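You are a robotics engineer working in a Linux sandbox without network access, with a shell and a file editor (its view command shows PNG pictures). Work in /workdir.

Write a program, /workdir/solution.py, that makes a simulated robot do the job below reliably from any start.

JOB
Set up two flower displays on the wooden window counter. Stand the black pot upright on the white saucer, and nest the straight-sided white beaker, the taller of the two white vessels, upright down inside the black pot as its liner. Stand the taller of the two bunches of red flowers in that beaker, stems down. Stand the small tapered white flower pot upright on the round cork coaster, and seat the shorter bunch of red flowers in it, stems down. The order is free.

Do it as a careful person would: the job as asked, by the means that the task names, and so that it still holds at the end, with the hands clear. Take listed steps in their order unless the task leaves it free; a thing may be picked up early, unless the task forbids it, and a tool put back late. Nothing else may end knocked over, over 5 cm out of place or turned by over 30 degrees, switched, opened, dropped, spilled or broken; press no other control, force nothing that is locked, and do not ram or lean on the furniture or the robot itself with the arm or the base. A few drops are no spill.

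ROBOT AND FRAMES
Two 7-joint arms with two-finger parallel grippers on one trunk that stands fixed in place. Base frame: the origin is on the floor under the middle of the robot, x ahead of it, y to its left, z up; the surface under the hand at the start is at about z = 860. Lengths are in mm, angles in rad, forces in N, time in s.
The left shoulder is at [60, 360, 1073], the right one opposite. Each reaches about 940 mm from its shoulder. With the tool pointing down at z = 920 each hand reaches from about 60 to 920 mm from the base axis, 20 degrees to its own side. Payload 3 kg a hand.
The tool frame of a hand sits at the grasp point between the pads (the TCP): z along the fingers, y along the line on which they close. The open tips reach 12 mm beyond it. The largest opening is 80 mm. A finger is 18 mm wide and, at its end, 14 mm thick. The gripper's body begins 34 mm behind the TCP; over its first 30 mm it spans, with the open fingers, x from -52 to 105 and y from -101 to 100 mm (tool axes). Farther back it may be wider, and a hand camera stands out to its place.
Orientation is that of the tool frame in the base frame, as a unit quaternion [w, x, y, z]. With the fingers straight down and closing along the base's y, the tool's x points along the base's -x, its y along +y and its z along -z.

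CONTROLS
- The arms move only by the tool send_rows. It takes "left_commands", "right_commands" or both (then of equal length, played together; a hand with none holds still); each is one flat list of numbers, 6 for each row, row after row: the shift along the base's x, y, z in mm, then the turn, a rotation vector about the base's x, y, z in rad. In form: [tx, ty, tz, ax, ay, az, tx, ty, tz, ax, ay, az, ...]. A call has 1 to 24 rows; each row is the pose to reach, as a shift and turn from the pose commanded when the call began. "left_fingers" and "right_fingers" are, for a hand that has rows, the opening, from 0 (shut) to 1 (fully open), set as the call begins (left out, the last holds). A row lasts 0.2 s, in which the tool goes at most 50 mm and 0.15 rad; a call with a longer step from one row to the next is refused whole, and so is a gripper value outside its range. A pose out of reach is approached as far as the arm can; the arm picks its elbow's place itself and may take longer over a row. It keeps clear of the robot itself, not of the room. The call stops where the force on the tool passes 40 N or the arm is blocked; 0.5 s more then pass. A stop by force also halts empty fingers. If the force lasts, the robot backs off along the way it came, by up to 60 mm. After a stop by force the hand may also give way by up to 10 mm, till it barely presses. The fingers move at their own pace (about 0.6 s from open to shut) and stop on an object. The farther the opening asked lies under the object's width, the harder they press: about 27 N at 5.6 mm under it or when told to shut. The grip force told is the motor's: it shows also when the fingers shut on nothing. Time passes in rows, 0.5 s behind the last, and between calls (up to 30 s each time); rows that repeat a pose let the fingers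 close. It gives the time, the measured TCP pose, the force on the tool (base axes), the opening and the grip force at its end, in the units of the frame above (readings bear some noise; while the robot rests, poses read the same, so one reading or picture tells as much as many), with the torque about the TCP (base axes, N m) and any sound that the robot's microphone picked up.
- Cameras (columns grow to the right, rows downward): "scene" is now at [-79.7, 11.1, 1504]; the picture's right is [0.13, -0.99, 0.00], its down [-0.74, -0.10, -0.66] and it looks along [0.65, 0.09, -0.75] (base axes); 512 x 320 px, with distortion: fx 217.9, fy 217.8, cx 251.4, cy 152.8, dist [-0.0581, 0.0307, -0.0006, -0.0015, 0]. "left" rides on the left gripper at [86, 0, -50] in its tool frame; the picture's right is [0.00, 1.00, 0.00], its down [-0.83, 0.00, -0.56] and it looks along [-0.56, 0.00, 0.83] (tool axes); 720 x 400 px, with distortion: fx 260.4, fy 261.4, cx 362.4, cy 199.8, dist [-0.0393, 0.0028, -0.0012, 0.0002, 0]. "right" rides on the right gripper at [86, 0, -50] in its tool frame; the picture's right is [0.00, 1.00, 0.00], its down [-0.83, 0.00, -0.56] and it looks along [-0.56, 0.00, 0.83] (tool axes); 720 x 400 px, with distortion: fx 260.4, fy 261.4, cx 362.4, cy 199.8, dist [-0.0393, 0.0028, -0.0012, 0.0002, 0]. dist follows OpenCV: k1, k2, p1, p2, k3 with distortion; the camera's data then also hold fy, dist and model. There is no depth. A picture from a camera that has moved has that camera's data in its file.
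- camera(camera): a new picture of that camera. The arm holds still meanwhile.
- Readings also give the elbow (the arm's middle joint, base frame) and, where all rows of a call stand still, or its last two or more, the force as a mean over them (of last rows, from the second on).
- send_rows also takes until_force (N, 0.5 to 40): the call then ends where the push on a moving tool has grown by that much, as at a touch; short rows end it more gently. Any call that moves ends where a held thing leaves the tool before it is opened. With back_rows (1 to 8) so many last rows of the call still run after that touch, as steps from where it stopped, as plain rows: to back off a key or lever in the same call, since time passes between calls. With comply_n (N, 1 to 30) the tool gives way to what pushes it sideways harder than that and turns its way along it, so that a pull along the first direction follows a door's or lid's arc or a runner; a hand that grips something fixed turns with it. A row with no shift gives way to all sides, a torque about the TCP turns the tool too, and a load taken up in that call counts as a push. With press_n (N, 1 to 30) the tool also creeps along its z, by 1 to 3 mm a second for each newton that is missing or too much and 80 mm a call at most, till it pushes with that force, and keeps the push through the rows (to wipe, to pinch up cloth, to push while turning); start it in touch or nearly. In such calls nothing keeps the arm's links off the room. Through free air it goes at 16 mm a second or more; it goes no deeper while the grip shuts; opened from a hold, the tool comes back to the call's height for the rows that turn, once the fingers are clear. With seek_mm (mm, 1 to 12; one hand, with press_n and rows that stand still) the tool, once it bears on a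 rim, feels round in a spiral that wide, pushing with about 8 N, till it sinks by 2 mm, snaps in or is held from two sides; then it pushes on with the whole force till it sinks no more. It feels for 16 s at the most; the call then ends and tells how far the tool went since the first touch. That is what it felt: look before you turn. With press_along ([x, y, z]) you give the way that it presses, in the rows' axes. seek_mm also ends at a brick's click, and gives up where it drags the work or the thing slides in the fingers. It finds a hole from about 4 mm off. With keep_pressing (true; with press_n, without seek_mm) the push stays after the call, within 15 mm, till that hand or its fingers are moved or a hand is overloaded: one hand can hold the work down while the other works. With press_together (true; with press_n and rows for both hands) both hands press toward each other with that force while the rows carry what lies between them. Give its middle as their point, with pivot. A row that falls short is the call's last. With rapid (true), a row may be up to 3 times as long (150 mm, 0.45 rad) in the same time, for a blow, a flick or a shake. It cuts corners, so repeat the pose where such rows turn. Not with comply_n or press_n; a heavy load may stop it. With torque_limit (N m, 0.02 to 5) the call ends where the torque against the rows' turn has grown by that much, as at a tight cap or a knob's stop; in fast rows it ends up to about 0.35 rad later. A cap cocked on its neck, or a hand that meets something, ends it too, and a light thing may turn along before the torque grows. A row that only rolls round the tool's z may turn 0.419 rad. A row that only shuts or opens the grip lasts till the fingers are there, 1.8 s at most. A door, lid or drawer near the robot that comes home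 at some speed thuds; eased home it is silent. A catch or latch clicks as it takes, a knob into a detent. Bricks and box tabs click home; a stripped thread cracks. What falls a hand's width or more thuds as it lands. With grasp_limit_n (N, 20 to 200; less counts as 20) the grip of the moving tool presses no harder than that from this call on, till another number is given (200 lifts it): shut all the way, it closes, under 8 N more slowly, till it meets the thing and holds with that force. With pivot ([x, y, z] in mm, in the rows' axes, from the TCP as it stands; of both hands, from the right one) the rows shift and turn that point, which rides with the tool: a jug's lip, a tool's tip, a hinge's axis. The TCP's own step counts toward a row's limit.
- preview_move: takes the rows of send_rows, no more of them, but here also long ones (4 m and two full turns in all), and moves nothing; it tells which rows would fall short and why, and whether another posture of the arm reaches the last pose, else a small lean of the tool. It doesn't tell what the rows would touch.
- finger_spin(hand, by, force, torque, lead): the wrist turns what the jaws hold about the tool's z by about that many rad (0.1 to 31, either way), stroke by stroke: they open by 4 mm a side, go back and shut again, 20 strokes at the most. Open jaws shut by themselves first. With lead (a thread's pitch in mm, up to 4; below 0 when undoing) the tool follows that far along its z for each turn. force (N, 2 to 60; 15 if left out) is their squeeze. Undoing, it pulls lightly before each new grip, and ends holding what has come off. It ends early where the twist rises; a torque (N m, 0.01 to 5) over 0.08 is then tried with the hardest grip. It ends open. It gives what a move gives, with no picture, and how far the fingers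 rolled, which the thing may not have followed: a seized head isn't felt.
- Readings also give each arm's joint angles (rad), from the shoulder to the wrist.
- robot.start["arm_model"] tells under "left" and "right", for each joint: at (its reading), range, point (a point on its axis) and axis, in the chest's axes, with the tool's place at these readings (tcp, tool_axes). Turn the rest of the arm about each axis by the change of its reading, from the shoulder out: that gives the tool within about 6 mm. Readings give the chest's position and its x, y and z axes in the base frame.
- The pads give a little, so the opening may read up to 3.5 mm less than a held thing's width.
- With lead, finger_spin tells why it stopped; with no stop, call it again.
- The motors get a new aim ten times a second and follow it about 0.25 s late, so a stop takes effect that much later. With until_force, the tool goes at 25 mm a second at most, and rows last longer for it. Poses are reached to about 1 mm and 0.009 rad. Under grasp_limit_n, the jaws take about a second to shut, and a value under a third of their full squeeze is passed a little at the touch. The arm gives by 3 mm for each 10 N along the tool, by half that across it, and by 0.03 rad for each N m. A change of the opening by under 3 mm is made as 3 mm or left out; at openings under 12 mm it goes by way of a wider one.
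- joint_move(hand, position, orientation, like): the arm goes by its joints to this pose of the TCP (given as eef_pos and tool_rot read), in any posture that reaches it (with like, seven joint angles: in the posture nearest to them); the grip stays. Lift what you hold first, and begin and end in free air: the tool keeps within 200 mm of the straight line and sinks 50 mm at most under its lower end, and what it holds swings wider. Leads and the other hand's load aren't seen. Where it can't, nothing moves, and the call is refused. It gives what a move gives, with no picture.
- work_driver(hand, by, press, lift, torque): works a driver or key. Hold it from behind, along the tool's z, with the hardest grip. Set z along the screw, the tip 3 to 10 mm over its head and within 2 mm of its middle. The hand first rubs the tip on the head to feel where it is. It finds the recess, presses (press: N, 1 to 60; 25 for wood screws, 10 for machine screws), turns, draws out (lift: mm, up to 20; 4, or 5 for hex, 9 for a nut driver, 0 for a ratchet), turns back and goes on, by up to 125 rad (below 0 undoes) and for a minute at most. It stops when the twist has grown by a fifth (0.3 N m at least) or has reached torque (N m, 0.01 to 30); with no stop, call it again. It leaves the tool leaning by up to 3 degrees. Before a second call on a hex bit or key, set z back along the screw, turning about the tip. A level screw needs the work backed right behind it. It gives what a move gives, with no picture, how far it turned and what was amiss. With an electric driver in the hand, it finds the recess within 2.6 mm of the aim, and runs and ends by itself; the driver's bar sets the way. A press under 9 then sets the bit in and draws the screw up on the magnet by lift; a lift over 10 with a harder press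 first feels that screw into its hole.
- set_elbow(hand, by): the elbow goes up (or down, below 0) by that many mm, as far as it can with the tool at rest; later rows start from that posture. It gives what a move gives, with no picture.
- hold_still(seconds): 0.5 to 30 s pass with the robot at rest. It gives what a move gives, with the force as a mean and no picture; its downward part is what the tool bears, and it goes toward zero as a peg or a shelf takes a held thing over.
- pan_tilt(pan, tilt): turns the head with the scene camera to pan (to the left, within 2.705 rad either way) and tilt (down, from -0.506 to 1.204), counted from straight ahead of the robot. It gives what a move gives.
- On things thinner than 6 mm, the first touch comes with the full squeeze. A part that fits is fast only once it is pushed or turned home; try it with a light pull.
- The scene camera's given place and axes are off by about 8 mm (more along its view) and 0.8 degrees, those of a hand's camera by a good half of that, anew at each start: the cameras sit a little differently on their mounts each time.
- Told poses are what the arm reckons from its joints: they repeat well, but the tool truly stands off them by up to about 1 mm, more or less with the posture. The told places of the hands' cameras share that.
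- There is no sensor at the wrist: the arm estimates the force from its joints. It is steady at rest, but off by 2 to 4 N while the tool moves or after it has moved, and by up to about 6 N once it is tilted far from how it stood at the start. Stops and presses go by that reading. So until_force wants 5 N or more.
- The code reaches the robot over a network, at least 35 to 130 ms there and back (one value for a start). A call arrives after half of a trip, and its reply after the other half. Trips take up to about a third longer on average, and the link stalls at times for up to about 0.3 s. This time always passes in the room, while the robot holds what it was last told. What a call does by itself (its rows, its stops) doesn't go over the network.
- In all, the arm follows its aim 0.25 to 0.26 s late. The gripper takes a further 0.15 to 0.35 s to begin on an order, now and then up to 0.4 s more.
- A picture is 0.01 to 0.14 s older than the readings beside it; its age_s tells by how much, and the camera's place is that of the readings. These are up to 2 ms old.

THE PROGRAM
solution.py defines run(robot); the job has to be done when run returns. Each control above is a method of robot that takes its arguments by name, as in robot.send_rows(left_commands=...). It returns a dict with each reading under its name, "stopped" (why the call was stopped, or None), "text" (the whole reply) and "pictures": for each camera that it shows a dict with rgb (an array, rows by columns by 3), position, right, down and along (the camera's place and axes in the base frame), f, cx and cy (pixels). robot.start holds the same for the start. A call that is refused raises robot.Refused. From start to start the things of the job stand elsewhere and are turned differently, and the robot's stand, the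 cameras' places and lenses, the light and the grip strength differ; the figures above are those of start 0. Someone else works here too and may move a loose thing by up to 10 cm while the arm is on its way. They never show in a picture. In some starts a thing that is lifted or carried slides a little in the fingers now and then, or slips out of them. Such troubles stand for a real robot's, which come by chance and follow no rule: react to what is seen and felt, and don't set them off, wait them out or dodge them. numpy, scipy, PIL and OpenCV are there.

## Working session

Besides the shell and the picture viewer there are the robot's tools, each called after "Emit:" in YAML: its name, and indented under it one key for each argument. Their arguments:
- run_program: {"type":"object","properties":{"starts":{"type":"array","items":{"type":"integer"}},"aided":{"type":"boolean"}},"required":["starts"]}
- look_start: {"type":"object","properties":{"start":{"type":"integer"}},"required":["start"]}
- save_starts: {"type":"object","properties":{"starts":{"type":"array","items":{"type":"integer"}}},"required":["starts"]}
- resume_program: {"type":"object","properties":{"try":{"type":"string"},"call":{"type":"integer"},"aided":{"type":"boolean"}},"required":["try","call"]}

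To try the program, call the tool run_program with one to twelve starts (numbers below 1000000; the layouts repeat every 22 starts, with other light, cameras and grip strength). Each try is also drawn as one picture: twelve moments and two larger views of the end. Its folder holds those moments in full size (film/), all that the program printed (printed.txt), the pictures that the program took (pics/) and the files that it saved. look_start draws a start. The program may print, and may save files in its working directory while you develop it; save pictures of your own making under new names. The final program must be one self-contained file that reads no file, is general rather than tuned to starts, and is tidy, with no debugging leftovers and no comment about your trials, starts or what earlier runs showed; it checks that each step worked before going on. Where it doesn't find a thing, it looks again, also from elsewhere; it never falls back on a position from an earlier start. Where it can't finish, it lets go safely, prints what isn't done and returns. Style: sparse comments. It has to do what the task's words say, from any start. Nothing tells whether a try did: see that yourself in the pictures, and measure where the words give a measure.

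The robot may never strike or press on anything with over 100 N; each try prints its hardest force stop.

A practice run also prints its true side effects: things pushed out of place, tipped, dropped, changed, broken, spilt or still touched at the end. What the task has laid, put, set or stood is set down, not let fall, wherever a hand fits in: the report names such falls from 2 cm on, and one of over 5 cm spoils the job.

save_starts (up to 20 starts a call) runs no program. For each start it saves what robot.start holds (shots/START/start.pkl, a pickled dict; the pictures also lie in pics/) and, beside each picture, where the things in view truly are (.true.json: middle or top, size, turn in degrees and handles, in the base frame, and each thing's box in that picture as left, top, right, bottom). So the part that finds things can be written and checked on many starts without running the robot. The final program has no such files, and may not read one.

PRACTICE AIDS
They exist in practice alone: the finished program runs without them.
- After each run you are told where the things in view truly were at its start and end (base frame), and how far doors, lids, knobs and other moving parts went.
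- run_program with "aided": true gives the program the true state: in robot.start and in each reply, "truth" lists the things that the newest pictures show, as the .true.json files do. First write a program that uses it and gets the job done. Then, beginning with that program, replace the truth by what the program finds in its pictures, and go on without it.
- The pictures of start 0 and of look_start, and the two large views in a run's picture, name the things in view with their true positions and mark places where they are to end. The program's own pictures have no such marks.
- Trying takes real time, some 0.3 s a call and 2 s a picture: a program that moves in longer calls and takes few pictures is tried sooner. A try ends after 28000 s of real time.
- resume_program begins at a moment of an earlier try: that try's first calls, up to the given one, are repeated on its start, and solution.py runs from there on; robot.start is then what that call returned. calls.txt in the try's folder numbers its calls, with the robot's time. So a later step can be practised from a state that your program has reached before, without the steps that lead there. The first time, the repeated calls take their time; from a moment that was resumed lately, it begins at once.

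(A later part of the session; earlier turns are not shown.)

```bash
cd /workdir; cat $(ls -d runs/* | tail -1)/log.txt | cut -c1-200
```

```text
find_all 4 views 2s 
     saucer      [-2.3 -0.3 -0.5] lean 0/0 1.00(2.8) 
     coaster     [-0.8  0.5 -0. ] lean 0/0 1.00(1.1) 
     small pot   none False 
     black pot   none False 
     beaker      [  81.  -448.6    0. ] lean 0/0 0.65(2.3) 
     short bunch [-0.4 -1.2 -0.5] lean 0/0 yaw 31 0.91(2.0) 
     tall bunch  [-0.7 -0.2 -0. ] lean 0/0 yaw 28 0.89(2.2) 
     [array([ 0.7, -5.8, -2.4, -0.8,  0.9, -1. ]), array([-4.5, -1.4,  2.6, -0.3,  0.2, -0.1]), array([ 4.6, -3.6,  3.4,  0. , -0.2, -0. ])]
find_all 5 views 3s 
     saucer      [-4.  -0.9 -0.5] lean 0/0 1.00(3.3) 
     coaster     [-0.8  2.  -0. ] lean 0/0 1.00(1.8) 
     small pot   [-4.2  2.3 -0.5] lean 0/0 0.87(3.0) 
     black pot   none False 
     beaker      [-1.6 -1.3 -0. ] lean 0/0 0.99(1.8) 
     short bunch [-3.5 -1.9 -0.5] lean 0/0 yaw 36 0.91(2.3) 
     tall bunch  [-3.8  0.9 -0. ] lean 0/0 yaw 26 0.87(2.6) 
     [array([ 2.9, -5. ,  4.3, -0.8,  0.7, -1. ]), array([-5.1, -2.5,  3. , -0.1,  0.2, -0. ]), array([ 4.7, -6.6,  6.4,  0.1,  0. ,  0.1])]
find_all 6 views 3s 
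     saucer      [-5.  -2.3 -0.5] lean 0/0 1.00(3.9) 
     coaster     [-1.9 -0.  -0. ] lean 0/0 1.00(2.3) 
     small pot   [-5.   0.3 -0.5] lean 0/0 0.89(3.5) 
     black pot   none False 
     beaker      [-2.8 -3.   0. ] lean 0/0 0.99(2.4) 
     short bunch [-3.9 -2.9 -0.5] lean 0/0 yaw 37 0.90(2.7) 
     tall bunch  [-4.1 -0.8 -0. ] lean 0/0 yaw 36 0.88(3.0) 
     [array([ 4.3, -1.3,  2.4, -0.7,  0.7, -1.1]), array([-6. , -2.9,  2.2, -0.1,  0.1, -0.1]), array([ 3.2, -7. ,  5.3,  0.1, -0. ,  0.1])]
find_all 7 views 4s 
     saucer      [-5.5 -2.3 -0.5] lean 0/0 1.00(4.4) 
     coaster     [-2.2  0.2 -0. ] lean 0/0 1.00(2.9) 
     small pot   [-5.4  0.5 -0.5] lean 0/0 0.90(3.9) 
     black pot   none False 
     beaker      [-3.3 -3.1  0. ] lean 0/0 0.99(3.0) 
     short bunch [-4.4 -2.9 -0.5] lean 0/0 yaw 41 0.89(3.1) 
     tall bunch  [-4.5 -0.8 -0. ] lean 0/0 yaw 41 0.87(3.3) 
     [array([ 3.9, -1.9,  2.7, -0.7,  0.8, -1.1]), array([-6.2, -3.2,  2. , -0.1,  0.1, -0.1]), array([ 3.4, -7.4,  5.2,  0.1, -0. ,  0.1])]
find_all 15 views 9s 
     saucer      [-0.3 -1.5 -0.5] lean 0/0 1.00(12.3) 
     coaster     [ 0.5 -0.4 -0. ] lean 0/0 0.97(9.1) 
     small pot   [-0.2 -0.1 -0.5] lean 0/0 0.81(11.9) 
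     black pot   [ 0.1 -1.5 -0.6] lean 0/0 0.84(9.7) 
     beaker      [ 0.2 -2.5  0. ] lean 0/0 0.98(10.2) 
     short bunch [-0.3 -1.  -0.5] lean 0/0 yaw 38 0.87(8.0) 
     tall bunch  [-0.9  0.3 -0. ] lean 0/0 yaw 7 0.79(8.8) 
     [array([ 5.2, -6.1,  1.4, -0.8,  0.7, -1.1]), array([-4.1,  1.7,  7.1,  0.1, -0. , -0.1]), array([ 5.5, -0.6,  4. ,  0. , -0.1, -0.4])]
PLAN small pot -> coaster right cost 0.5 lean 0 2s clock 67.2
    locate small pot True [ 1.9  0.7 -0.5] lean 0/0 0.80(1.0) [15]
    locate small pot True [ 1.7  0.6 -0.5] lean 0/0 0.78(1.0) [16]
    taken w 50.3 [ 1.7  0.6 -0.4] lean 0/0
    locate coaster True [ 1.6  0.9 -0. ] lean 0/0 0.72(1.7) [18, 19]
    held small pot [ 1.   1.2 -0.3] lean 2/0 0.79(0.8) 0.14(0.6) [18, 19]
    locate coaster True [ 1.3  0.9 -0. ] lean 0/0 0.75(1.7) [20, 21]
    held small pot [ 0.5  0.9 -0.6] lean 1/2 0.79(0.8) 0.13(0.6) [20, 21]
    lowered True above -0.0 [ 1.1  0.8 -0.5] lean 1/2
    !search small pot True [ 2.   1.1 -0.5] lean 0/0 2025 0s [22, 23]
    locate small pot True [ 2.   1.1 -0.5] lean 0/0 0.51(2.0) [22, 23]
PLAN black pot -> saucer left cost 0.3 lean 8 1s clock 110.9
   !!MOVED black pot [352.0, 159.0, 903.0] [313.0, 205.0, 903.0] tilt 0 joint_move 119.0
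    !search black pot False [ 39.1 -47.5  -0.6] lean 0/0 2025 0s [24]
    locate black pot False [ 39.1 -47.5  -0.6] lean 0/0 0.06(1.0) [24]
    !search black pot True [-0.3 -3.  -0.5] lean 0/0 2025 0s [24, 25]
    locate black pot True [-0.3 -3.  -0.5] lean 0/0 0.51(1.6) [24, 25]
Looking again: things have moved
    locate saucer True [-1.9 -1.2 -0.5] lean 0/0 0.99(1.5) [26, 27, 28]
    locate small pot True [-1.6  0.9 -0.5] lean 0/0 0.96(0.7) [26, 27, 28]
    !search black pot True [-1.5 -0.2 -0.5] lean 0/0 2025 1s [26, 27, 28]
    locate black pot True [-1.5 -0.2 -0.5] lean 0/0 0.61(2.6) [26, 27, 28]
    locate beaker True [-2.  -1.4  0. ] lean 0/0 0.97(2.5) [26, 27, 28]
    locate short bunch None [-0.3 -1.  -0.5] lean 0/0 yaw 38 0.00(0.0) [26, 27, 28]
    locate tall bunch True [-0.6 -0.8 -0. ] lean 0/0 yaw 16 0.79(0.5) [26, 27, 28]
  reviewed 17s
PLAN black pot -> saucer right cost 0.2 lean 8 1s clock 125.4
    !search black pot True [-7.3 28.6  2.6] lean 81/0 2025 0s [29]
    locate black pot True [-7.3 28.6  2.6] lean 81/0 0.63(0.9) [29]
Looking again: things have moved
    locate saucer True [-2.6  0.4 -0.5] lean 0/0 0.97(0.8) [30, 31, 32]
    locate small pot True [-1.2 -0.2 -0.5] lean 0/0 0.96(1.6) [30, 31, 32]
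    !search black pot True [ 3.2 -3.3 -0.5] lean 0/0 2025 1s [30, 31, 32]
    locate black pot True [ 3.2 -3.3 -0.5] lean 0/0 0.54(2.6) [30, 31, 32]
    locate beaker True [-2.2 -1.5  0. ] lean 0/0 0.98(1.6) [30, 31, 32]
    locate short bunch True [ 7.6 -0.9 -0.5] lean 0/0 yaw 37 0.76(0.2) [30, 31, 32]
    locate tall bunch None [-0.6 -0.8 -0. ] lean 0/0 yaw 16 0.00(0.0) [30, 31, 32]
  reviewed 24s
PLAN black pot -> saucer right cost 0.2 lean 8 1s clock 151.0
    !search black pot True [-9.7 30.2  1.9] lean 81/0 2025 0s [33]
    locate black pot True [-9.7 30.2  1.9] lean 81/0 0.60(1.0) [33]
Looking again: things have moved
    locate saucer True [-2.8  0.4 -0.5] lean 0/0 0.96(0.9) [34, 35, 36]
    locate small pot True [-1.1 -0.2 -0.5] lean 0/0 0.97(1.6) [34, 35, 36]
    !search black pot True [-1.8 -1.4 -0.5] lean 0/0 2025 1s [34, 35, 36]
    locate black pot True [-1.8 -1.4 -0.5] lean 0/0 0.51(2.6) [34, 35, 36]
    locate beaker True [-2.6 -1.5  0. ] lean 0/0 1.00(1.5) [34, 35, 36]
    locate short bunch True [ 8.3  0.  -0.5] lean 0/0 yaw 35 0.73(0.2) [34, 35, 36]
    locate tall bunch None [-0.6 -0.8 -0. ] lean 0/0 yaw 16 0.00(0.0) [34, 35, 36]
  reviewed 22s
PLAN black pot -> saucer right cost 0.2 lean 8 1s clock 173.1
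    !search black pot True [ 1.1  0.7 -0.5] lean 0/0 2025 0s [37]
    locate black pot True [ 1.1  0.7 -0.5] lean 0/0 0.60(1.0) [37]
    !search black pot True [ 0.9  0.8 -0.5] lean 0/0 2025 0s [38]
    locate black pot True [ 0.9  0.8 -0.5] lean 0/0 0.57(0.9) [38]
    taken w 2.7 [ 1.5  3.  -0.2] lean 0/0
    locate saucer True [ 1.4 -0.2 -0.5] lean 0/0 0.79(1.5) [40, 41]
    held black pot [-0.7 -0.1  0.5] lean 0/0 0.31(0.8) 0.85(0.8) [40, 41]
    locate saucer True [ 1.3 -0.1 -0.5] lean 0/0 0.80(1.5) [42, 43]
    held black pot [-1.2 -0.6  0.1] lean 1/0 0.28(0.8) 0.82(0.7) [42, 43]
    lowered True above 0.5 [-0.7 -0.2  0. ] lean 1/0
    !search black pot True [ 0.1 -2.2 -0.5] lean 0/0 2025 0s [44, 45]
    locate black pot True [ 0.1 -2.2 -0.5] lean 0/0 0.52(2.0) [44, 45]
PLAN beaker -> black pot left cost 0.1 lean 0 1s clock 212.3
    locate beaker True [ 0.3 -1.4  0. ] lean 0/0 0.97(1.0) [46]
    locate beaker True [ 0.3 -1.5  0. ] lean 0/0 0.97(1.0) [47]
    taken w 21.4 [ 0.3 -1.5 -0.1] lean 0/0
    !search black pot True [ 0.5 -1.8 -0.5] lean 0/0 2025 0s [49, 50]
    locate black pot True [ 0.5 -1.8 -0.5] lean 0/0 0.60(1.6) [49, 50]
    held beaker [-0.5 -1.5  0.8] lean 0/0 0.74(0.8) 0.93(0.9) [49, 50]
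    locate black pot True [ 0.3 -1.7 -0.4] lean 0/0 0.63(1.6) [51, 52]
    held beaker [-0.5 -1.6  0.5] lean 0/0 0.70(0.8) 0.96(0.9) [51, 52]
    lowered True above 0.5 [-0.8 -1.4  0.6] lean 0/0
    locate beaker True [-0.8 -1.4  0.1] lean 0/0 0.69(1.0) [53, 54]
PLAN short bunch -> small pot left cost 0.3 lean 0 0s clock 262.9
    locate short bunch True [ 1.5 -0.8 -0.5] lean 0/0 yaw 24 0.78(0.5) [55]
    locate short bunch True [ 1.  -0.9 -0.5] lean 0/0 yaw 18 0.70(0.5) [56]
    taken w 68.2 [ 1.8 -3.   0.1] lean 0/1 yaw 17
    locate small pot True [-0.5 -1.5 -0.5] lean 0/0 0.82(1.5) [58, 59]
    held short bunch [-2.1 -1.3  2.8] lean 1/0 yaw 17 0.80(0.5) 0.62(0.5) [58, 59]
    locate small pot True [-0.3 -1.5 -0.5] lean 0/0 0.79(1.5) [60, 61]
    held short bunch [-1.7 -0.2  3.6] lean 2/0 yaw 17 0.78(0.4) 0.68(0.4) [60, 61]
    lowered True above 3.8 [-1.6 -1.2  3.3] lean 2/0 yaw 17
    locate short bunch True [-0.5 -0.7  0.1] lean 2/0 yaw 9 0.75(1.0) [62, 63]
PLAN tall bunch -> beaker left cost 1.6 lean 83 0s clock 303.5
    !search tall bunch True [ 3.5  1.5 -0. ] lean 0/0 yaw 41 2025 1s [64]
    locate tall bunch True [ 3.5  1.5 -0. ] lean 0/0 yaw 41 0.72(0.6) [64]
Looking again: things have moved
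    locate beaker True [ 1.2 -0.2  0.1] lean 0/0 0.90(1.1) [65, 66, 67]
    locate short bunch True [ 1.2 -1.7 -0. ] lean 2/0 yaw 16 0.92(0.3) [65, 66, 67]
    locate tall bunch True [ 2.3  1.4 -0. ] lean 0/0 yaw 29 0.70(1.7) [65, 66, 67]
  reviewed 13s
PLAN tall bunch -> beaker left cost 1.4 lean 83 0s clock 331.4
    !search tall bunch True [-1.1 -2.3 -0. ] lean 0/0 yaw -5 2025 1s [68]
    locate tall bunch True [-1.1 -2.3 -0. ] lean 0/0 yaw -5 0.57(0.6) [68]
Looking again: things have moved
    locate beaker True [ 0.9 -0.5  0.1] lean 0/0 0.87(1.1) [69, 70, 71]
    locate short bunch True [ 1.9 -2.1 -0.2] lean 3/0 yaw 23 0.77(0.3) [69, 70, 71]
    locate tall bunch True [ 1.4  1.4 -0. ] lean 0/0 yaw 3 0.66(1.7) [69, 70, 71]
  reviewed 13s
PLAN tall bunch -> beaker left cost 1.6 lean 83 0s clock 361.0
    locate tall bunch True [ 0.8  1.1 -0. ] lean 0/0 yaw -0 0.76(0.6) [72]
    locate tall bunch True [ 0.7  1.  -0. ] lean 0/0 yaw -2 0.71(0.6) [73]
    taken w 34.7 [1.5 0.1 0.2] lean 0/0 yaw -2
    !search beaker True [-10.1  24.9 -11. ] lean 0/0 2025 0s [75, 76]
    locate beaker True [-10.1  24.9 -11. ] lean 0/0 0.75(0.3) [75, 76]
Looking again: the beaker isn't at its place
    !replanned [722.3 -72.8 860. ]
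    locate saucer True [-1.1 -1.3 -0.5] lean 0/0 1.00(1.7) [77, 78, 79]
    !search black pot True [-1.  -0.6 -0.5] lean 0/0 2025 1s [77, 78, 79]
    locate black pot True [-1.  -0.6 -0.5] lean 0/0 0.61(2.0) [77, 78, 79]
    !search beaker True [-1.  -0.8  0. ] lean 0/0 2025 1s [77, 78, 79]
    locate beaker True [-1.  -0.8  0. ] lean 0/0 0.84(1.4) [77, 78, 79]
    locate short bunch True [ 3.3 -3.  -0.6] lean 5/0 yaw 28 0.76(0.7) [77, 78, 79]
    locate tall bunch True [-1.1  0.5 -0. ] lean 0/0 yaw 16 0.72(1.9) [77, 78, 79]
  reviewed 10s
PLAN tall bunch -> beaker left cost 1.7 lean 83 0s clock 417.6
    !search tall bunch True [ 1.2  0.2 -0. ] lean 0/0 yaw -66 2025 1s [80]
    locate tall bunch True [ 1.2  0.2 -0. ] lean 0/0 yaw -66 0.64(0.6) [80]
Looking again: things have moved
    locate coaster True [ 0.4 -2.6 -0. ] lean 0/0 0.99(1.1) [81, 82, 83]
    !search small pot True [ 2.6 -1.  -0.5] lean 0/0 2025 1s [81, 82, 83]
    locate small pot True [ 2.6 -1.  -0.5] lean 0/0 0.57(0.5) [81, 82, 83]
    locate beaker True [-0.2 -0.4  0. ] lean 0/0 0.69(1.3) [81, 82, 83]
    locate short bunch True [ 1.2 -2.6 -0.8] lean 3/0 yaw 15 0.71(0.9) [81, 82, 83]
    !search tall bunch True [ 4.3 -0.5 -7.4] lean 3/0 yaw 47 2025 1s [81, 82, 83]
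    locate tall bunch True [ 4.3 -0.5 -7.4] lean 3/0 yaw 47 0.72(1.7) [81, 82, 83]
  reviewed 17s
PLAN tall bunch -> beaker right cost 1.5 lean 83 0s clock 443.6
    !search tall bunch True [ 2.8  2.6 -0. ] lean 0/0 yaw -17 2025 1s [84]
    locate tall bunch True [ 2.8  2.6 -0. ] lean 0/0 yaw -17 0.82(0.6) [84]
Looking again: things have moved
    locate beaker True [1.3 0.8 0.1] lean 0/0 0.87(1.1) [85, 86, 87]
    locate short bunch True [-1.3 -1.3 -0.5] lean 1/0 yaw 18 0.77(0.6) [85, 86, 87]
    !search tall bunch True [ 2.5  0.8 -8.1] lean 1/0 yaw 5 2025 1s [85, 86, 87]
    locate tall bunch True [ 2.5  0.8 -8.1] lean 1/0 yaw 5 0.80(1.8) [85, 86, 87]
  reviewed 11s
PLAN tall bunch -> beaker left cost 1.8 lean 83 0s clock 467.5
    locate tall bunch True [-2.3 -4.  -8.1] lean 1/0 yaw 9 0.85(0.6) [88]
    locate tall bunch True [-2.1 -4.3 -8.1] lean 1/0 yaw 9 0.79(0.6) [89]
    taken w 35.5 [-2.2 -4.5 -8.1] lean 1/0 yaw 9
    locate beaker True [-3.   6.8  0.1] lean 0/0 0.86(0.3) [91, 92]
    held tall bunch [ 0.1 -0.7 -0.2] lean 2/1 yaw 9 0.00(0.0) 0.86(0.6) [91, 92]
    locate beaker True [-2.8  6.6  0.1] lean 0/0 0.85(0.3) [93, 94]
    held tall bunch [ 0.2 -0.2  1.8] lean 2/1 yaw 9 0.00(0.0) 0.88(0.6) [93, 94]
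    lowered True above 19.0 [ 0.8 -0.9  2. ] lean 1/1 yaw 9
   !!MOVED tall bunch [590.0, 111.0, 977.0] [589.0, 102.0, 962.0] tilt 7 send_rows 513.2
    locate tall bunch True [-0.6  1.2 -1.5] lean 1/0 yaw 1 0.65(1.1) [95, 96]
PLAN None 0s clock 516.4
    locate short bunch True [-0.2 -0.3 -1.1] lean 2/0 yaw 17 0.80(0.9) [97, 98, 99]
    locate tall bunch True [-1.8 -1.1 -2.9] lean 1/0 yaw -8 0.75(1.3) [97, 98, 99]
  reviewed 14s
Both flower displays are set up.
END real 787s {'black pot': ([592.0, 107.0, 909.0], 0), 'saucer': ([591.0, 107.0, 870.0], 0), 'beaker': ([592.0, 107.0, 906.0], 0), 'tall bunch': ([594.0, 111.0, 960.0], 0), 'small pot': ([390.0, -186
```

```bash
cd /workdir && ls && ls dev dev/src runs | head -100 && wc -l dev/src/* && cat dev/mk.sh && cat dev/src/a_geometry.py
```

```text
dev
pics
runs
shots
solution.py
start0
dev:
__pycache__
base.py
col.py
hands0.png
hands1.png
kin.py
m.png
m2.png
mk.sh
mont.py
o.txt
o1.txt
o2.txt
ov.py
phys.py
phys2.py
phys3.py
scenes0.png
scenes1.png
spy.py
src
t1.py
t2.py
tplan.py
vlib.py

dev/src:
a_geometry.py
b_plan.py
c_vision.py
d_motion.py
e_job.py

runs:
003_start2
004_start0
005_start0
006_start0
007_start0
008_start0
009_start0
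010_start0
011_start0
012_start0
013_start1
013_start2
013_start3
013_start4
013_start5
013_start6
014_start10
014_start11
014_start12
014_start13
014_start14
014_start7
014_start8
014_start9
015_start2
016_start0
  357 dev/src/a_geometry.py
  275 dev/src/b_plan.py
  343 dev/src/c_vision.py
   90 dev/src/d_motion.py
  299 dev/src/e_job.py
 1364 total
#!/bin/bash
cd /workdir; cat dev/src/{a_geometry,b_plan,c_vision,d_motion,e_job}.py "$@" > solution.py; python -m pyflakes solution.py 2>/dev/null; python -c "import ast;ast.parse(open('/workdir/solution.py').read())"
"""Set up two flower displays: black pot, beaker and tall bunch on the saucer; small pot and short bunch on the coaster.

The things are found by fitting their known shapes to the camera pictures. Each one is then carried by
a planned grasp and path, and every stage is checked by the grip readings and by new pictures.
Lengths are in mm, angles in rad.
"""
from dataclasses import dataclass, replace
from itertools import combinations

import cv2
import numpy as np
from scipy.linalg import block_diag
from scipy.spatial import Delaunay
from scipy.spatial.transform import Rotation

TABLE = 860.0
X, Y, Z = np.eye(3)
TURN = 2 * np.pi


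class Failed(Exception):
    """A stage didn't work; the job looks again and plans anew."""


def norm(v):
    return np.linalg.norm(v, axis=-1)


def unit(v):
    return v / np.maximum(norm(v), 1e-9)[..., None]


def spin(axis, angle):
    """Rotation matrices about coordinate axis 0, 1 or 2."""
    angle = np.asarray(angle, float)
    i, j = (axis + 1) % 3, (axis + 2) % 3
    rot = np.zeros(angle.shape + (3, 3))
    rot[..., axis, axis] = 1
    rot[..., i, i] = rot[..., j, j] = np.cos(angle)
    rot[..., j, i] = np.sin(angle)
    rot[..., i, j] = -np.sin(angle)
    return rot


def turned(rot, v):
    return (rot @ np.asarray(v, float)[..., None])[..., 0]


def inverse(rot):
    return np.swapaxes(rot, -1, -2)


def from_rotvec(v):
    return Rotation.from_rotvec(v).as_matrix()


def to_rotvec(rot):
    return Rotation.from_matrix(rot).as_rotvec()


def swing(start, end):
    """The least rotation that takes one unit vector to another."""
    axis = np.cross(start, end)
    return from_rotvec(unit(axis) * np.arctan2(norm(axis), start @ end))


def level(heading):
    return np.stack([np.cos(heading), np.sin(heading), np.zeros_like(heading)], -1)


def grid(x, y, reach, step):
    """Spots on the counter's plane round (x, y)."""
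    steps = np.arange(-reach, reach + 1, step)
    return np.stack(np.meshgrid(x + steps, y + steps, TABLE), -1).reshape(-1, 3)


def tool_axes(along, closing):
    return np.stack([np.cross(closing, along), closing, along], -1)


# ---------------------------------------------------------------- the things

class Part:
    """A convex solid of revolution, given as (height, radius) rings and flattened along y by `squash`."""

    def __init__(self, colour, rings, squash=1.0):
        self.colour, self.squash = colour, squash
        self.fuzz = {"red": 3.5, "green": 1.5}.get(colour, 0.6)
        self.rings = np.array(rings, float)
        steps = np.diff(self.rings, axis=0)
        slopes = np.r_[np.linspace(-np.pi / 2, np.pi / 2, 7), np.arctan2(-steps[:, 1], steps[:, 0])]
        self.normals = np.stack([np.sin(slopes), np.cos(slopes)])
        self.support = (self.rings @ self.normals).max(0)

    def points(self, count):
        ring = level(np.arange(count) * TURN / count) * [1, self.squash, 1]
        return np.concatenate([r * ring + z * Z for z, r in self.rings])

    def distance(self, local):
        radius = np.hypot(local[..., 0], local[..., 1] / self.squash)
        return (np.stack([local[..., 2], radius], -1) @ self.normals - self.support).max(-1)


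class Thing:
    """`pos` is the middle of its foot; `seat` is the height at which another thing stands on or in it.

    Its goal is on the seat of `host`, within `play` (mm to the side, rad of lean).
    """

    def __init__(self, name, parts, seat=0.0, host=None, play=None):
        self.name, self.parts, self.seat, self.host, self.play = name, parts, seat, host, play
        self.height = parts[-1].rings[-1, 0]
        self.radius = max(part.rings[:, 1].max() for part in parts)
        self.round = parts[-1].squash == 1
        self.pos, self.rot = None, np.eye(3)

    @property
    def middle(self):
        return self.pos + self.rot[:, 2] * self.height / 2

    @property
    def lean(self):
        return np.arccos(np.clip(self.rot[2, 2], -1, 1))

    @property
    def goal(self):
        return self.host.pos + self.host.rot[:, 2] * self.host.seat

    @property
    def seated(self):
        if self.pos is None or self.host is None or self.host.pos is None:
            return False
        off = self.pos - self.goal
        return norm(off[:2]) < self.play[0] and abs(off[2]) < 10 and self.lean < self.play[1]

    @property
    def done(self):
        return self.seated and self.host.done if self.host else self.pos is not None

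    def points(self, count=24):
        return np.concatenate([part.points(count) for part in self.parts])

    def distance(self, points):
        gap = norm(points - self.middle) - np.hypot(self.radius, self.height / 2)
        near = gap < 60
        local = (points[near] - self.pos) @ self.rot
        gap[near] = np.min([part.distance(local) for part in self.parts], 0)
        return gap


def make_things():
    """The things, each after its host."""
    saucer = Thing("saucer", [Part("white", [(2, 42), (17, 74), (19, 74.5)])], 6)
    coaster = Thing("coaster", [Part("cork", [(0, 50), (6, 50)])], 6)
    small = Thing("small pot", [Part("white", [(0, 20.5), (27, 23.4), (55, 26.3)])], 5, coaster, (18, 0.12))
    black = Thing("black pot", [Part("black", [(0, 38), (42, 43.4), (85, 49)])], 5, saucer, (12, 0.12))
    beaker = Thing("beaker", [Part("white", [(0, 27.5), (35, 28.3), (70, 29)])], 4, black, (14, 0.14))
    short = Thing("short bunch", [Part("green", [(0, 16), (24, 16), (48, 16)]),
                                  Part("red", [(48, 32), (58, 41), (75, 41), (90, 31), (98, 16), (99, 0)], 0.82)],
                  host=small, play=(14, 0.35))
    tall = Thing("tall bunch", [Part("green", [(0, 18), (37, 18), (74, 18), (110, 18)]),
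                                Part("red", [(108, 45), (124, 53), (145, 51), (160, 40), (169, 20), (170, 0)], 0.83)],
                 host=beaker, play=(18, 0.3))
    return [saucer, coaster, small, black, beaker, short, tall]


@dataclass
class Grip:
    """A tool pose in a thing's frame, the way out of it, and the finger openings that go with it."""
    pos: np.ndarray
    rot: np.ndarray
    back: np.ndarray
    cost: float
    width: tuple
    free: float = 80.0
    tight: float = 0.0
    short: float = 0.0  # the hand meets the host's rim this far before the thing is down


def grips(thing, to_host):
    found = []

    def add(pos, along, closing, *rest, **named):
        found.extend(Grip(pos, tool_axes(along, sign * closing), *rest, **named) for sign in (1, -1))

    for heading in np.arange(24) * TURN / 24:
        out, side = level(heading), level(heading + np.pi / 2)

        def leaning(*leans):
            return [(lean, out * np.sin(lean) - Z * np.cos(lean)) for lean in leans]

        if thing.name == "black pot":
            # Pinch the wall, with the pads parallel to its slope.
            normal, up = out * 0.991 - Z * 0.13, Z * 0.991 + out * 0.13
            for lean in (0, 0.3, -0.3, 0.55, -0.55, 0.8, -0.8):
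                add(47.3 * out + 85 * Z - (18 - 14 * abs(lean)) * up, side * np.sin(lean) - up * np.cos(lean), normal,
                    65 * up, 1.5 * lean ** 2, (1.2, 10), free=28)
        elif thing.name == "beaker":
            # No finger fits between it and the black pot, so the fingers spread inside it.
            for lean, along in leaning(0, 0.25, 0.45, 0.6):
                add((64 + 4 * lean) * Z, along, side, 65 * Z, 4 * lean ** 2, (10, 26), free=6, tight=30)
            for lean, along in leaning(0, 0.4, 0.8, 1.0) if not to_host else ():
                add(50 * Z, along, side, -75 * along, 1.5 * lean ** 2, (50, 63))
        elif thing.name == "small pot":
            for lean, along in leaning(0, 0.3, 0.55, 0.8, 1.0):
                add(40 * Z, along, side, -75 * along, 1.5 * lean ** 2, (43, 57))
        elif thing.name == "tall bunch":
            # Its head is wider than the jaws: take the stems, with the hand just under the head.
            for stand_off, cost in ((3, 0), (6, 1), (9, 2.5)):
                add(82 * Z - stand_off * out, out * 0.993 - Z * 0.12, side, -60 * out, cost + 0.5 * out[0] ** 2,
                    (26, 42), short=12)
        elif thing.name == "short bunch":
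            head = thing.parts[1].points(24) - 68 * Z
            width = np.ptp(head @ side)
            for lean, along in leaning(0, 0.25, 0.5, 0.65, 0.8, 0.92) if width < 76 else ():
                stand_off = max(0, (head @ -along).max() - 31)
                add(68 * Z - stand_off * along, along, side, -70 * along, 2 * lean ** 2 + 0.35 * (width - 67), (56, 78))
            for lean, along in leaning(1.51) if thing.lean > 0.6 and np.ptp(head @ out) < 72 else ():
                add(38 * Z - 4 * out, along, side, -60 * out, 1, (24, 39), short=24)
    return found


# ---------------------------------------------------------------- the arms

LINKS = np.array([[0, 0, 0], [0, 0, 0], [0, 0, 316], [82.5, 0, 0], [-82.5, 0, 384], [0, 0, 0], [-88, 0, 207]])

# Balls (x, y, z, radius) that cover the right arm's links, by the joint whose frame carries them.
ARM_BALLS = {
    0: [(0, 0, -150, 85), (0, 0, 0, 105)],
    2: [(0, 0, -200, 70), (0, 0, -110, 65), (20, 0, -40, 65)],
    3: [(0, 45, 0, 62), (0, -45, 0, 62), (-50, 0, 60, 65)],
    4: [(0, 0, -270, 62), (0, 0, -200, 60), (0, 45, -145, 55), (0, 80, -75, 50), (0, 75, 0, 58)],
    5: [(0, 0, 0, 56), (-44, 0, 0, 50), (-88, 0, -42, 50), (-88, 0, 0, 50), (-88, 0, 40, 48)],
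}
HAND_BALLS = np.array(
    [(0, 0, -130, 46)] + [(0, y, -136, 27) for y in (-74, -45, 45, 74)]
    + [(0, y, z, 21) for y in np.linspace(-82, 82, 8) for z in (-70, -97)]
    + [(x, y, -45, 11) for x in (-9, 9) for y in np.linspace(-90, 90, 13)]
    + [(-40, y, z, 14) for y in (-8, 8) for z in (-57, -75)]
    + [(92, y, -66, 21) for y in (-6, 6)] + [(40, 0, -88, 12), (62, 0, -78, 12)], float)
ROUGH_HAND = np.array([(0, -60, -75, 52), (0, 60, -75, 52), (0, -30, -10, 32), (0, 30, -10, 32), (80, 0, -68, 38),
                       (0, 0, -125, 55), (0, -70, -130, 35), (0, 70, -130, 35)], float)
FINGER_BALLS = np.array([(0, 7, 4, 10), (0, 9, -5, 10), (0, 15, -15, 10), (0, 19, -27, 12)], float)


def hand_balls(pos, rot, opening=None):
    """Centres and radii of the hand at these tool poses; without an opening the fingers are left out."""
    balls = HAND_BALLS
    if opening is not None:
        finger = FINGER_BALLS + [0, opening / 2, 0, 0]
        balls = np.concatenate([balls, finger, finger * [1, -1, 1, 1]])
    return pos[..., None, :] + balls[:, :3] @ inverse(rot), balls[:, 3]


def tool_pose(readings, side):
    rot = Rotation.from_quat(np.roll(readings[side + "_tool_rot"], -1)).as_matrix()
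    return np.array(readings[side + "_eef_pos"], float), rot


def camera_axes(picture):
    return np.stack([picture["right"], picture["down"], picture["along"]], 1)


class Arm:
    def __init__(self, start, side):
        model = start["arm_model"][side]
        self.side = side
        self.shoulder = np.add(start["chest position"], model["point"][0])
        self.sign = np.where(np.arange(7) % 2, 1, np.sign(model["axis"][0][2]))
        self.low, self.high = np.array(model["range"]).T
        picture, (pos, rot) = start["pictures"][side], tool_pose(start, side)
        self.camera_pos, self.camera_axes = (picture["position"] - pos) @ rot, rot.T @ camera_axes(picture)

    def frames(self, q):
        angles = np.atleast_2d(q) * self.sign
        pos, rot = np.tile(self.shoulder, (len(angles), 1)), np.eye(3)
        frames = []
        for i in range(7):
            pos = pos + rot @ LINKS[i]
            rot = rot @ spin(1 if i % 2 else 2, angles[:, i])
            frames.append((pos, rot))
        return frames

    def tool(self, q):
        return self.frames(q)[6]

    def link_balls(self, q):
        frames = self.frames(q)
        centres = [frames[i][0][:, None] + np.array(balls)[:, :3] * [1, self.sign[0], 1] @ inverse(frames[i][1])
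                   for i, balls in ARM_BALLS.items()]
        return np.concatenate(centres, 1), np.array([b[3] for balls in ARM_BALLS.values() for b in balls], float)

    def rough_balls(self, q):
        (centres, radii), (pos, rot) = self.link_balls(q), self.tool(q)
        hand = pos[:, None] + ROUGH_HAND[:, :3] @ inverse(rot)
        return np.concatenate([centres, hand], 1), np.r_[radii, ROUGH_HAND[:, 3]]

    def balls(self, q, opening):
        links, hand = self.link_balls(q), hand_balls(*self.tool(q), opening)
        return np.concatenate([links[0], hand[0]], 1), np.concatenate([links[1], hand[1]])

    def postures(self, pos, rot):
        """All postures that reach these tool poses, sampled by the last joint: (pose index, joint angles)."""
        last = np.arange(self.low[6] + 0.15, self.high[6] - 0.15, 0.045) * self.sign[6]
        rot6 = rot[:, None] @ spin(2, -last)
        wrist = turned(inverse(rot6), pos[:, None] - self.shoulder) - LINKS[6]
        upper, fore = LINKS[2] + LINKS[3], LINKS[4]
        bend = (norm(wrist) ** 2 - upper @ upper - fore @ fore) / (2 * norm(upper) * norm(fore))
        index, k = np.nonzero(np.abs(bend) < 0.988)
        t4 = np.arccos(bend[index, k]) + np.arctan2(upper[0], upper[2]) - np.arctan2(fore[0], fore[2])
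        v4, v6 = turned(spin(1, -t4), upper) + fore, wrist[index, k]
        sine = -v6[:, 1] / v4[:, 0]
        ok = np.abs(sine) < 1
        index, k, t4, v4, v6, sine = (a[ok] for a in (index, k, t4, v4, v6, sine))
        found = []
        for t5 in (np.arcsin(sine), np.pi - np.arcsin(sine)):
            t6 = np.arctan2(v4[:, 0] * np.cos(t5), v4[:, 2]) - np.arctan2(v6[:, 0], v6[:, 2])
            r = rot6[index, k] @ spin(1, -t6) @ spin(2, -t5) @ spin(1, -t4)
            for s in (1, -1):
                t1, t3 = np.arctan2(s * r[:, 1, 2], s * r[:, 0, 2]), np.arctan2(s * r[:, 2, 1], -s * r[:, 2, 0])
                t2 = s * np.arccos(np.clip(r[:, 2, 2], -1, 1))
                found.append(np.stack([t1, t2, t3, t4, t5, t6, last[k]], 1) * self.sign)
        q = (np.concatenate(found) - self.low) % TURN + self.low
        ok = (self.slack(q).min(1) > 0.12) & (np.abs(q[:, [0, 2]]).max(1) < 1.9)
        return np.tile(index, 4)[ok], q[ok]

    def slack(self, q):
        return np.minimum(q - self.low, self.high - q)

    def strain(self, q):
        near_limit = np.maximum(0, 0.45 - self.slack(q)) ** 2
        stretched = np.maximum(0, 1.0 - q[..., 3]) ** 2
        return q ** 2 @ [0.15, 0, 0.5, 0, 0.08, 0, 0.02] + 6 * near_limit.sum(-1) + 6 * stretched

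    def follow(self, q, pos, rot=None):
        """The postures along a straight tool move from q, or None where it leaves the arm's range."""
        p0, r0 = (a[0] for a in self.tool(q))
        twist = np.zeros(3) if rot is None else to_rotvec(rot @ r0.T)
        count = int(max(norm(pos - p0) / 15, norm(twist) / 0.1)) + 1
        path = [np.array(q, float)]
        for share in np.arange(1, count + 1) / count:
            q, aim, aim_rot = path[-1].copy(), p0 + share * (pos - p0), from_rotvec(share * twist) @ r0
            for _ in range(12):
                frames = self.frames(q)
                p, r = (a[0] for a in frames[6])
                error = np.r_[(aim - p) / 300, to_rotvec(aim_rot @ r.T)]
                if norm(error) < 1e-3:
                    break
                axes = np.array([f[1][0, :, 1 if i % 2 else 2] for i, f in enumerate(frames)]) * self.sign[:, None]
                jac = np.c_[np.cross(axes, p - np.array([f[0][0] for f in frames])) / 300, axes]
                q += jac @ np.linalg.solve(jac.T @ jac + 5e-4 * np.eye(6), error)
            else:
                return None
            if self.slack(q).min() < 0.04 or np.abs(q - path[-1]).max() > 0.45:
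                return None
            path.append(q)
```

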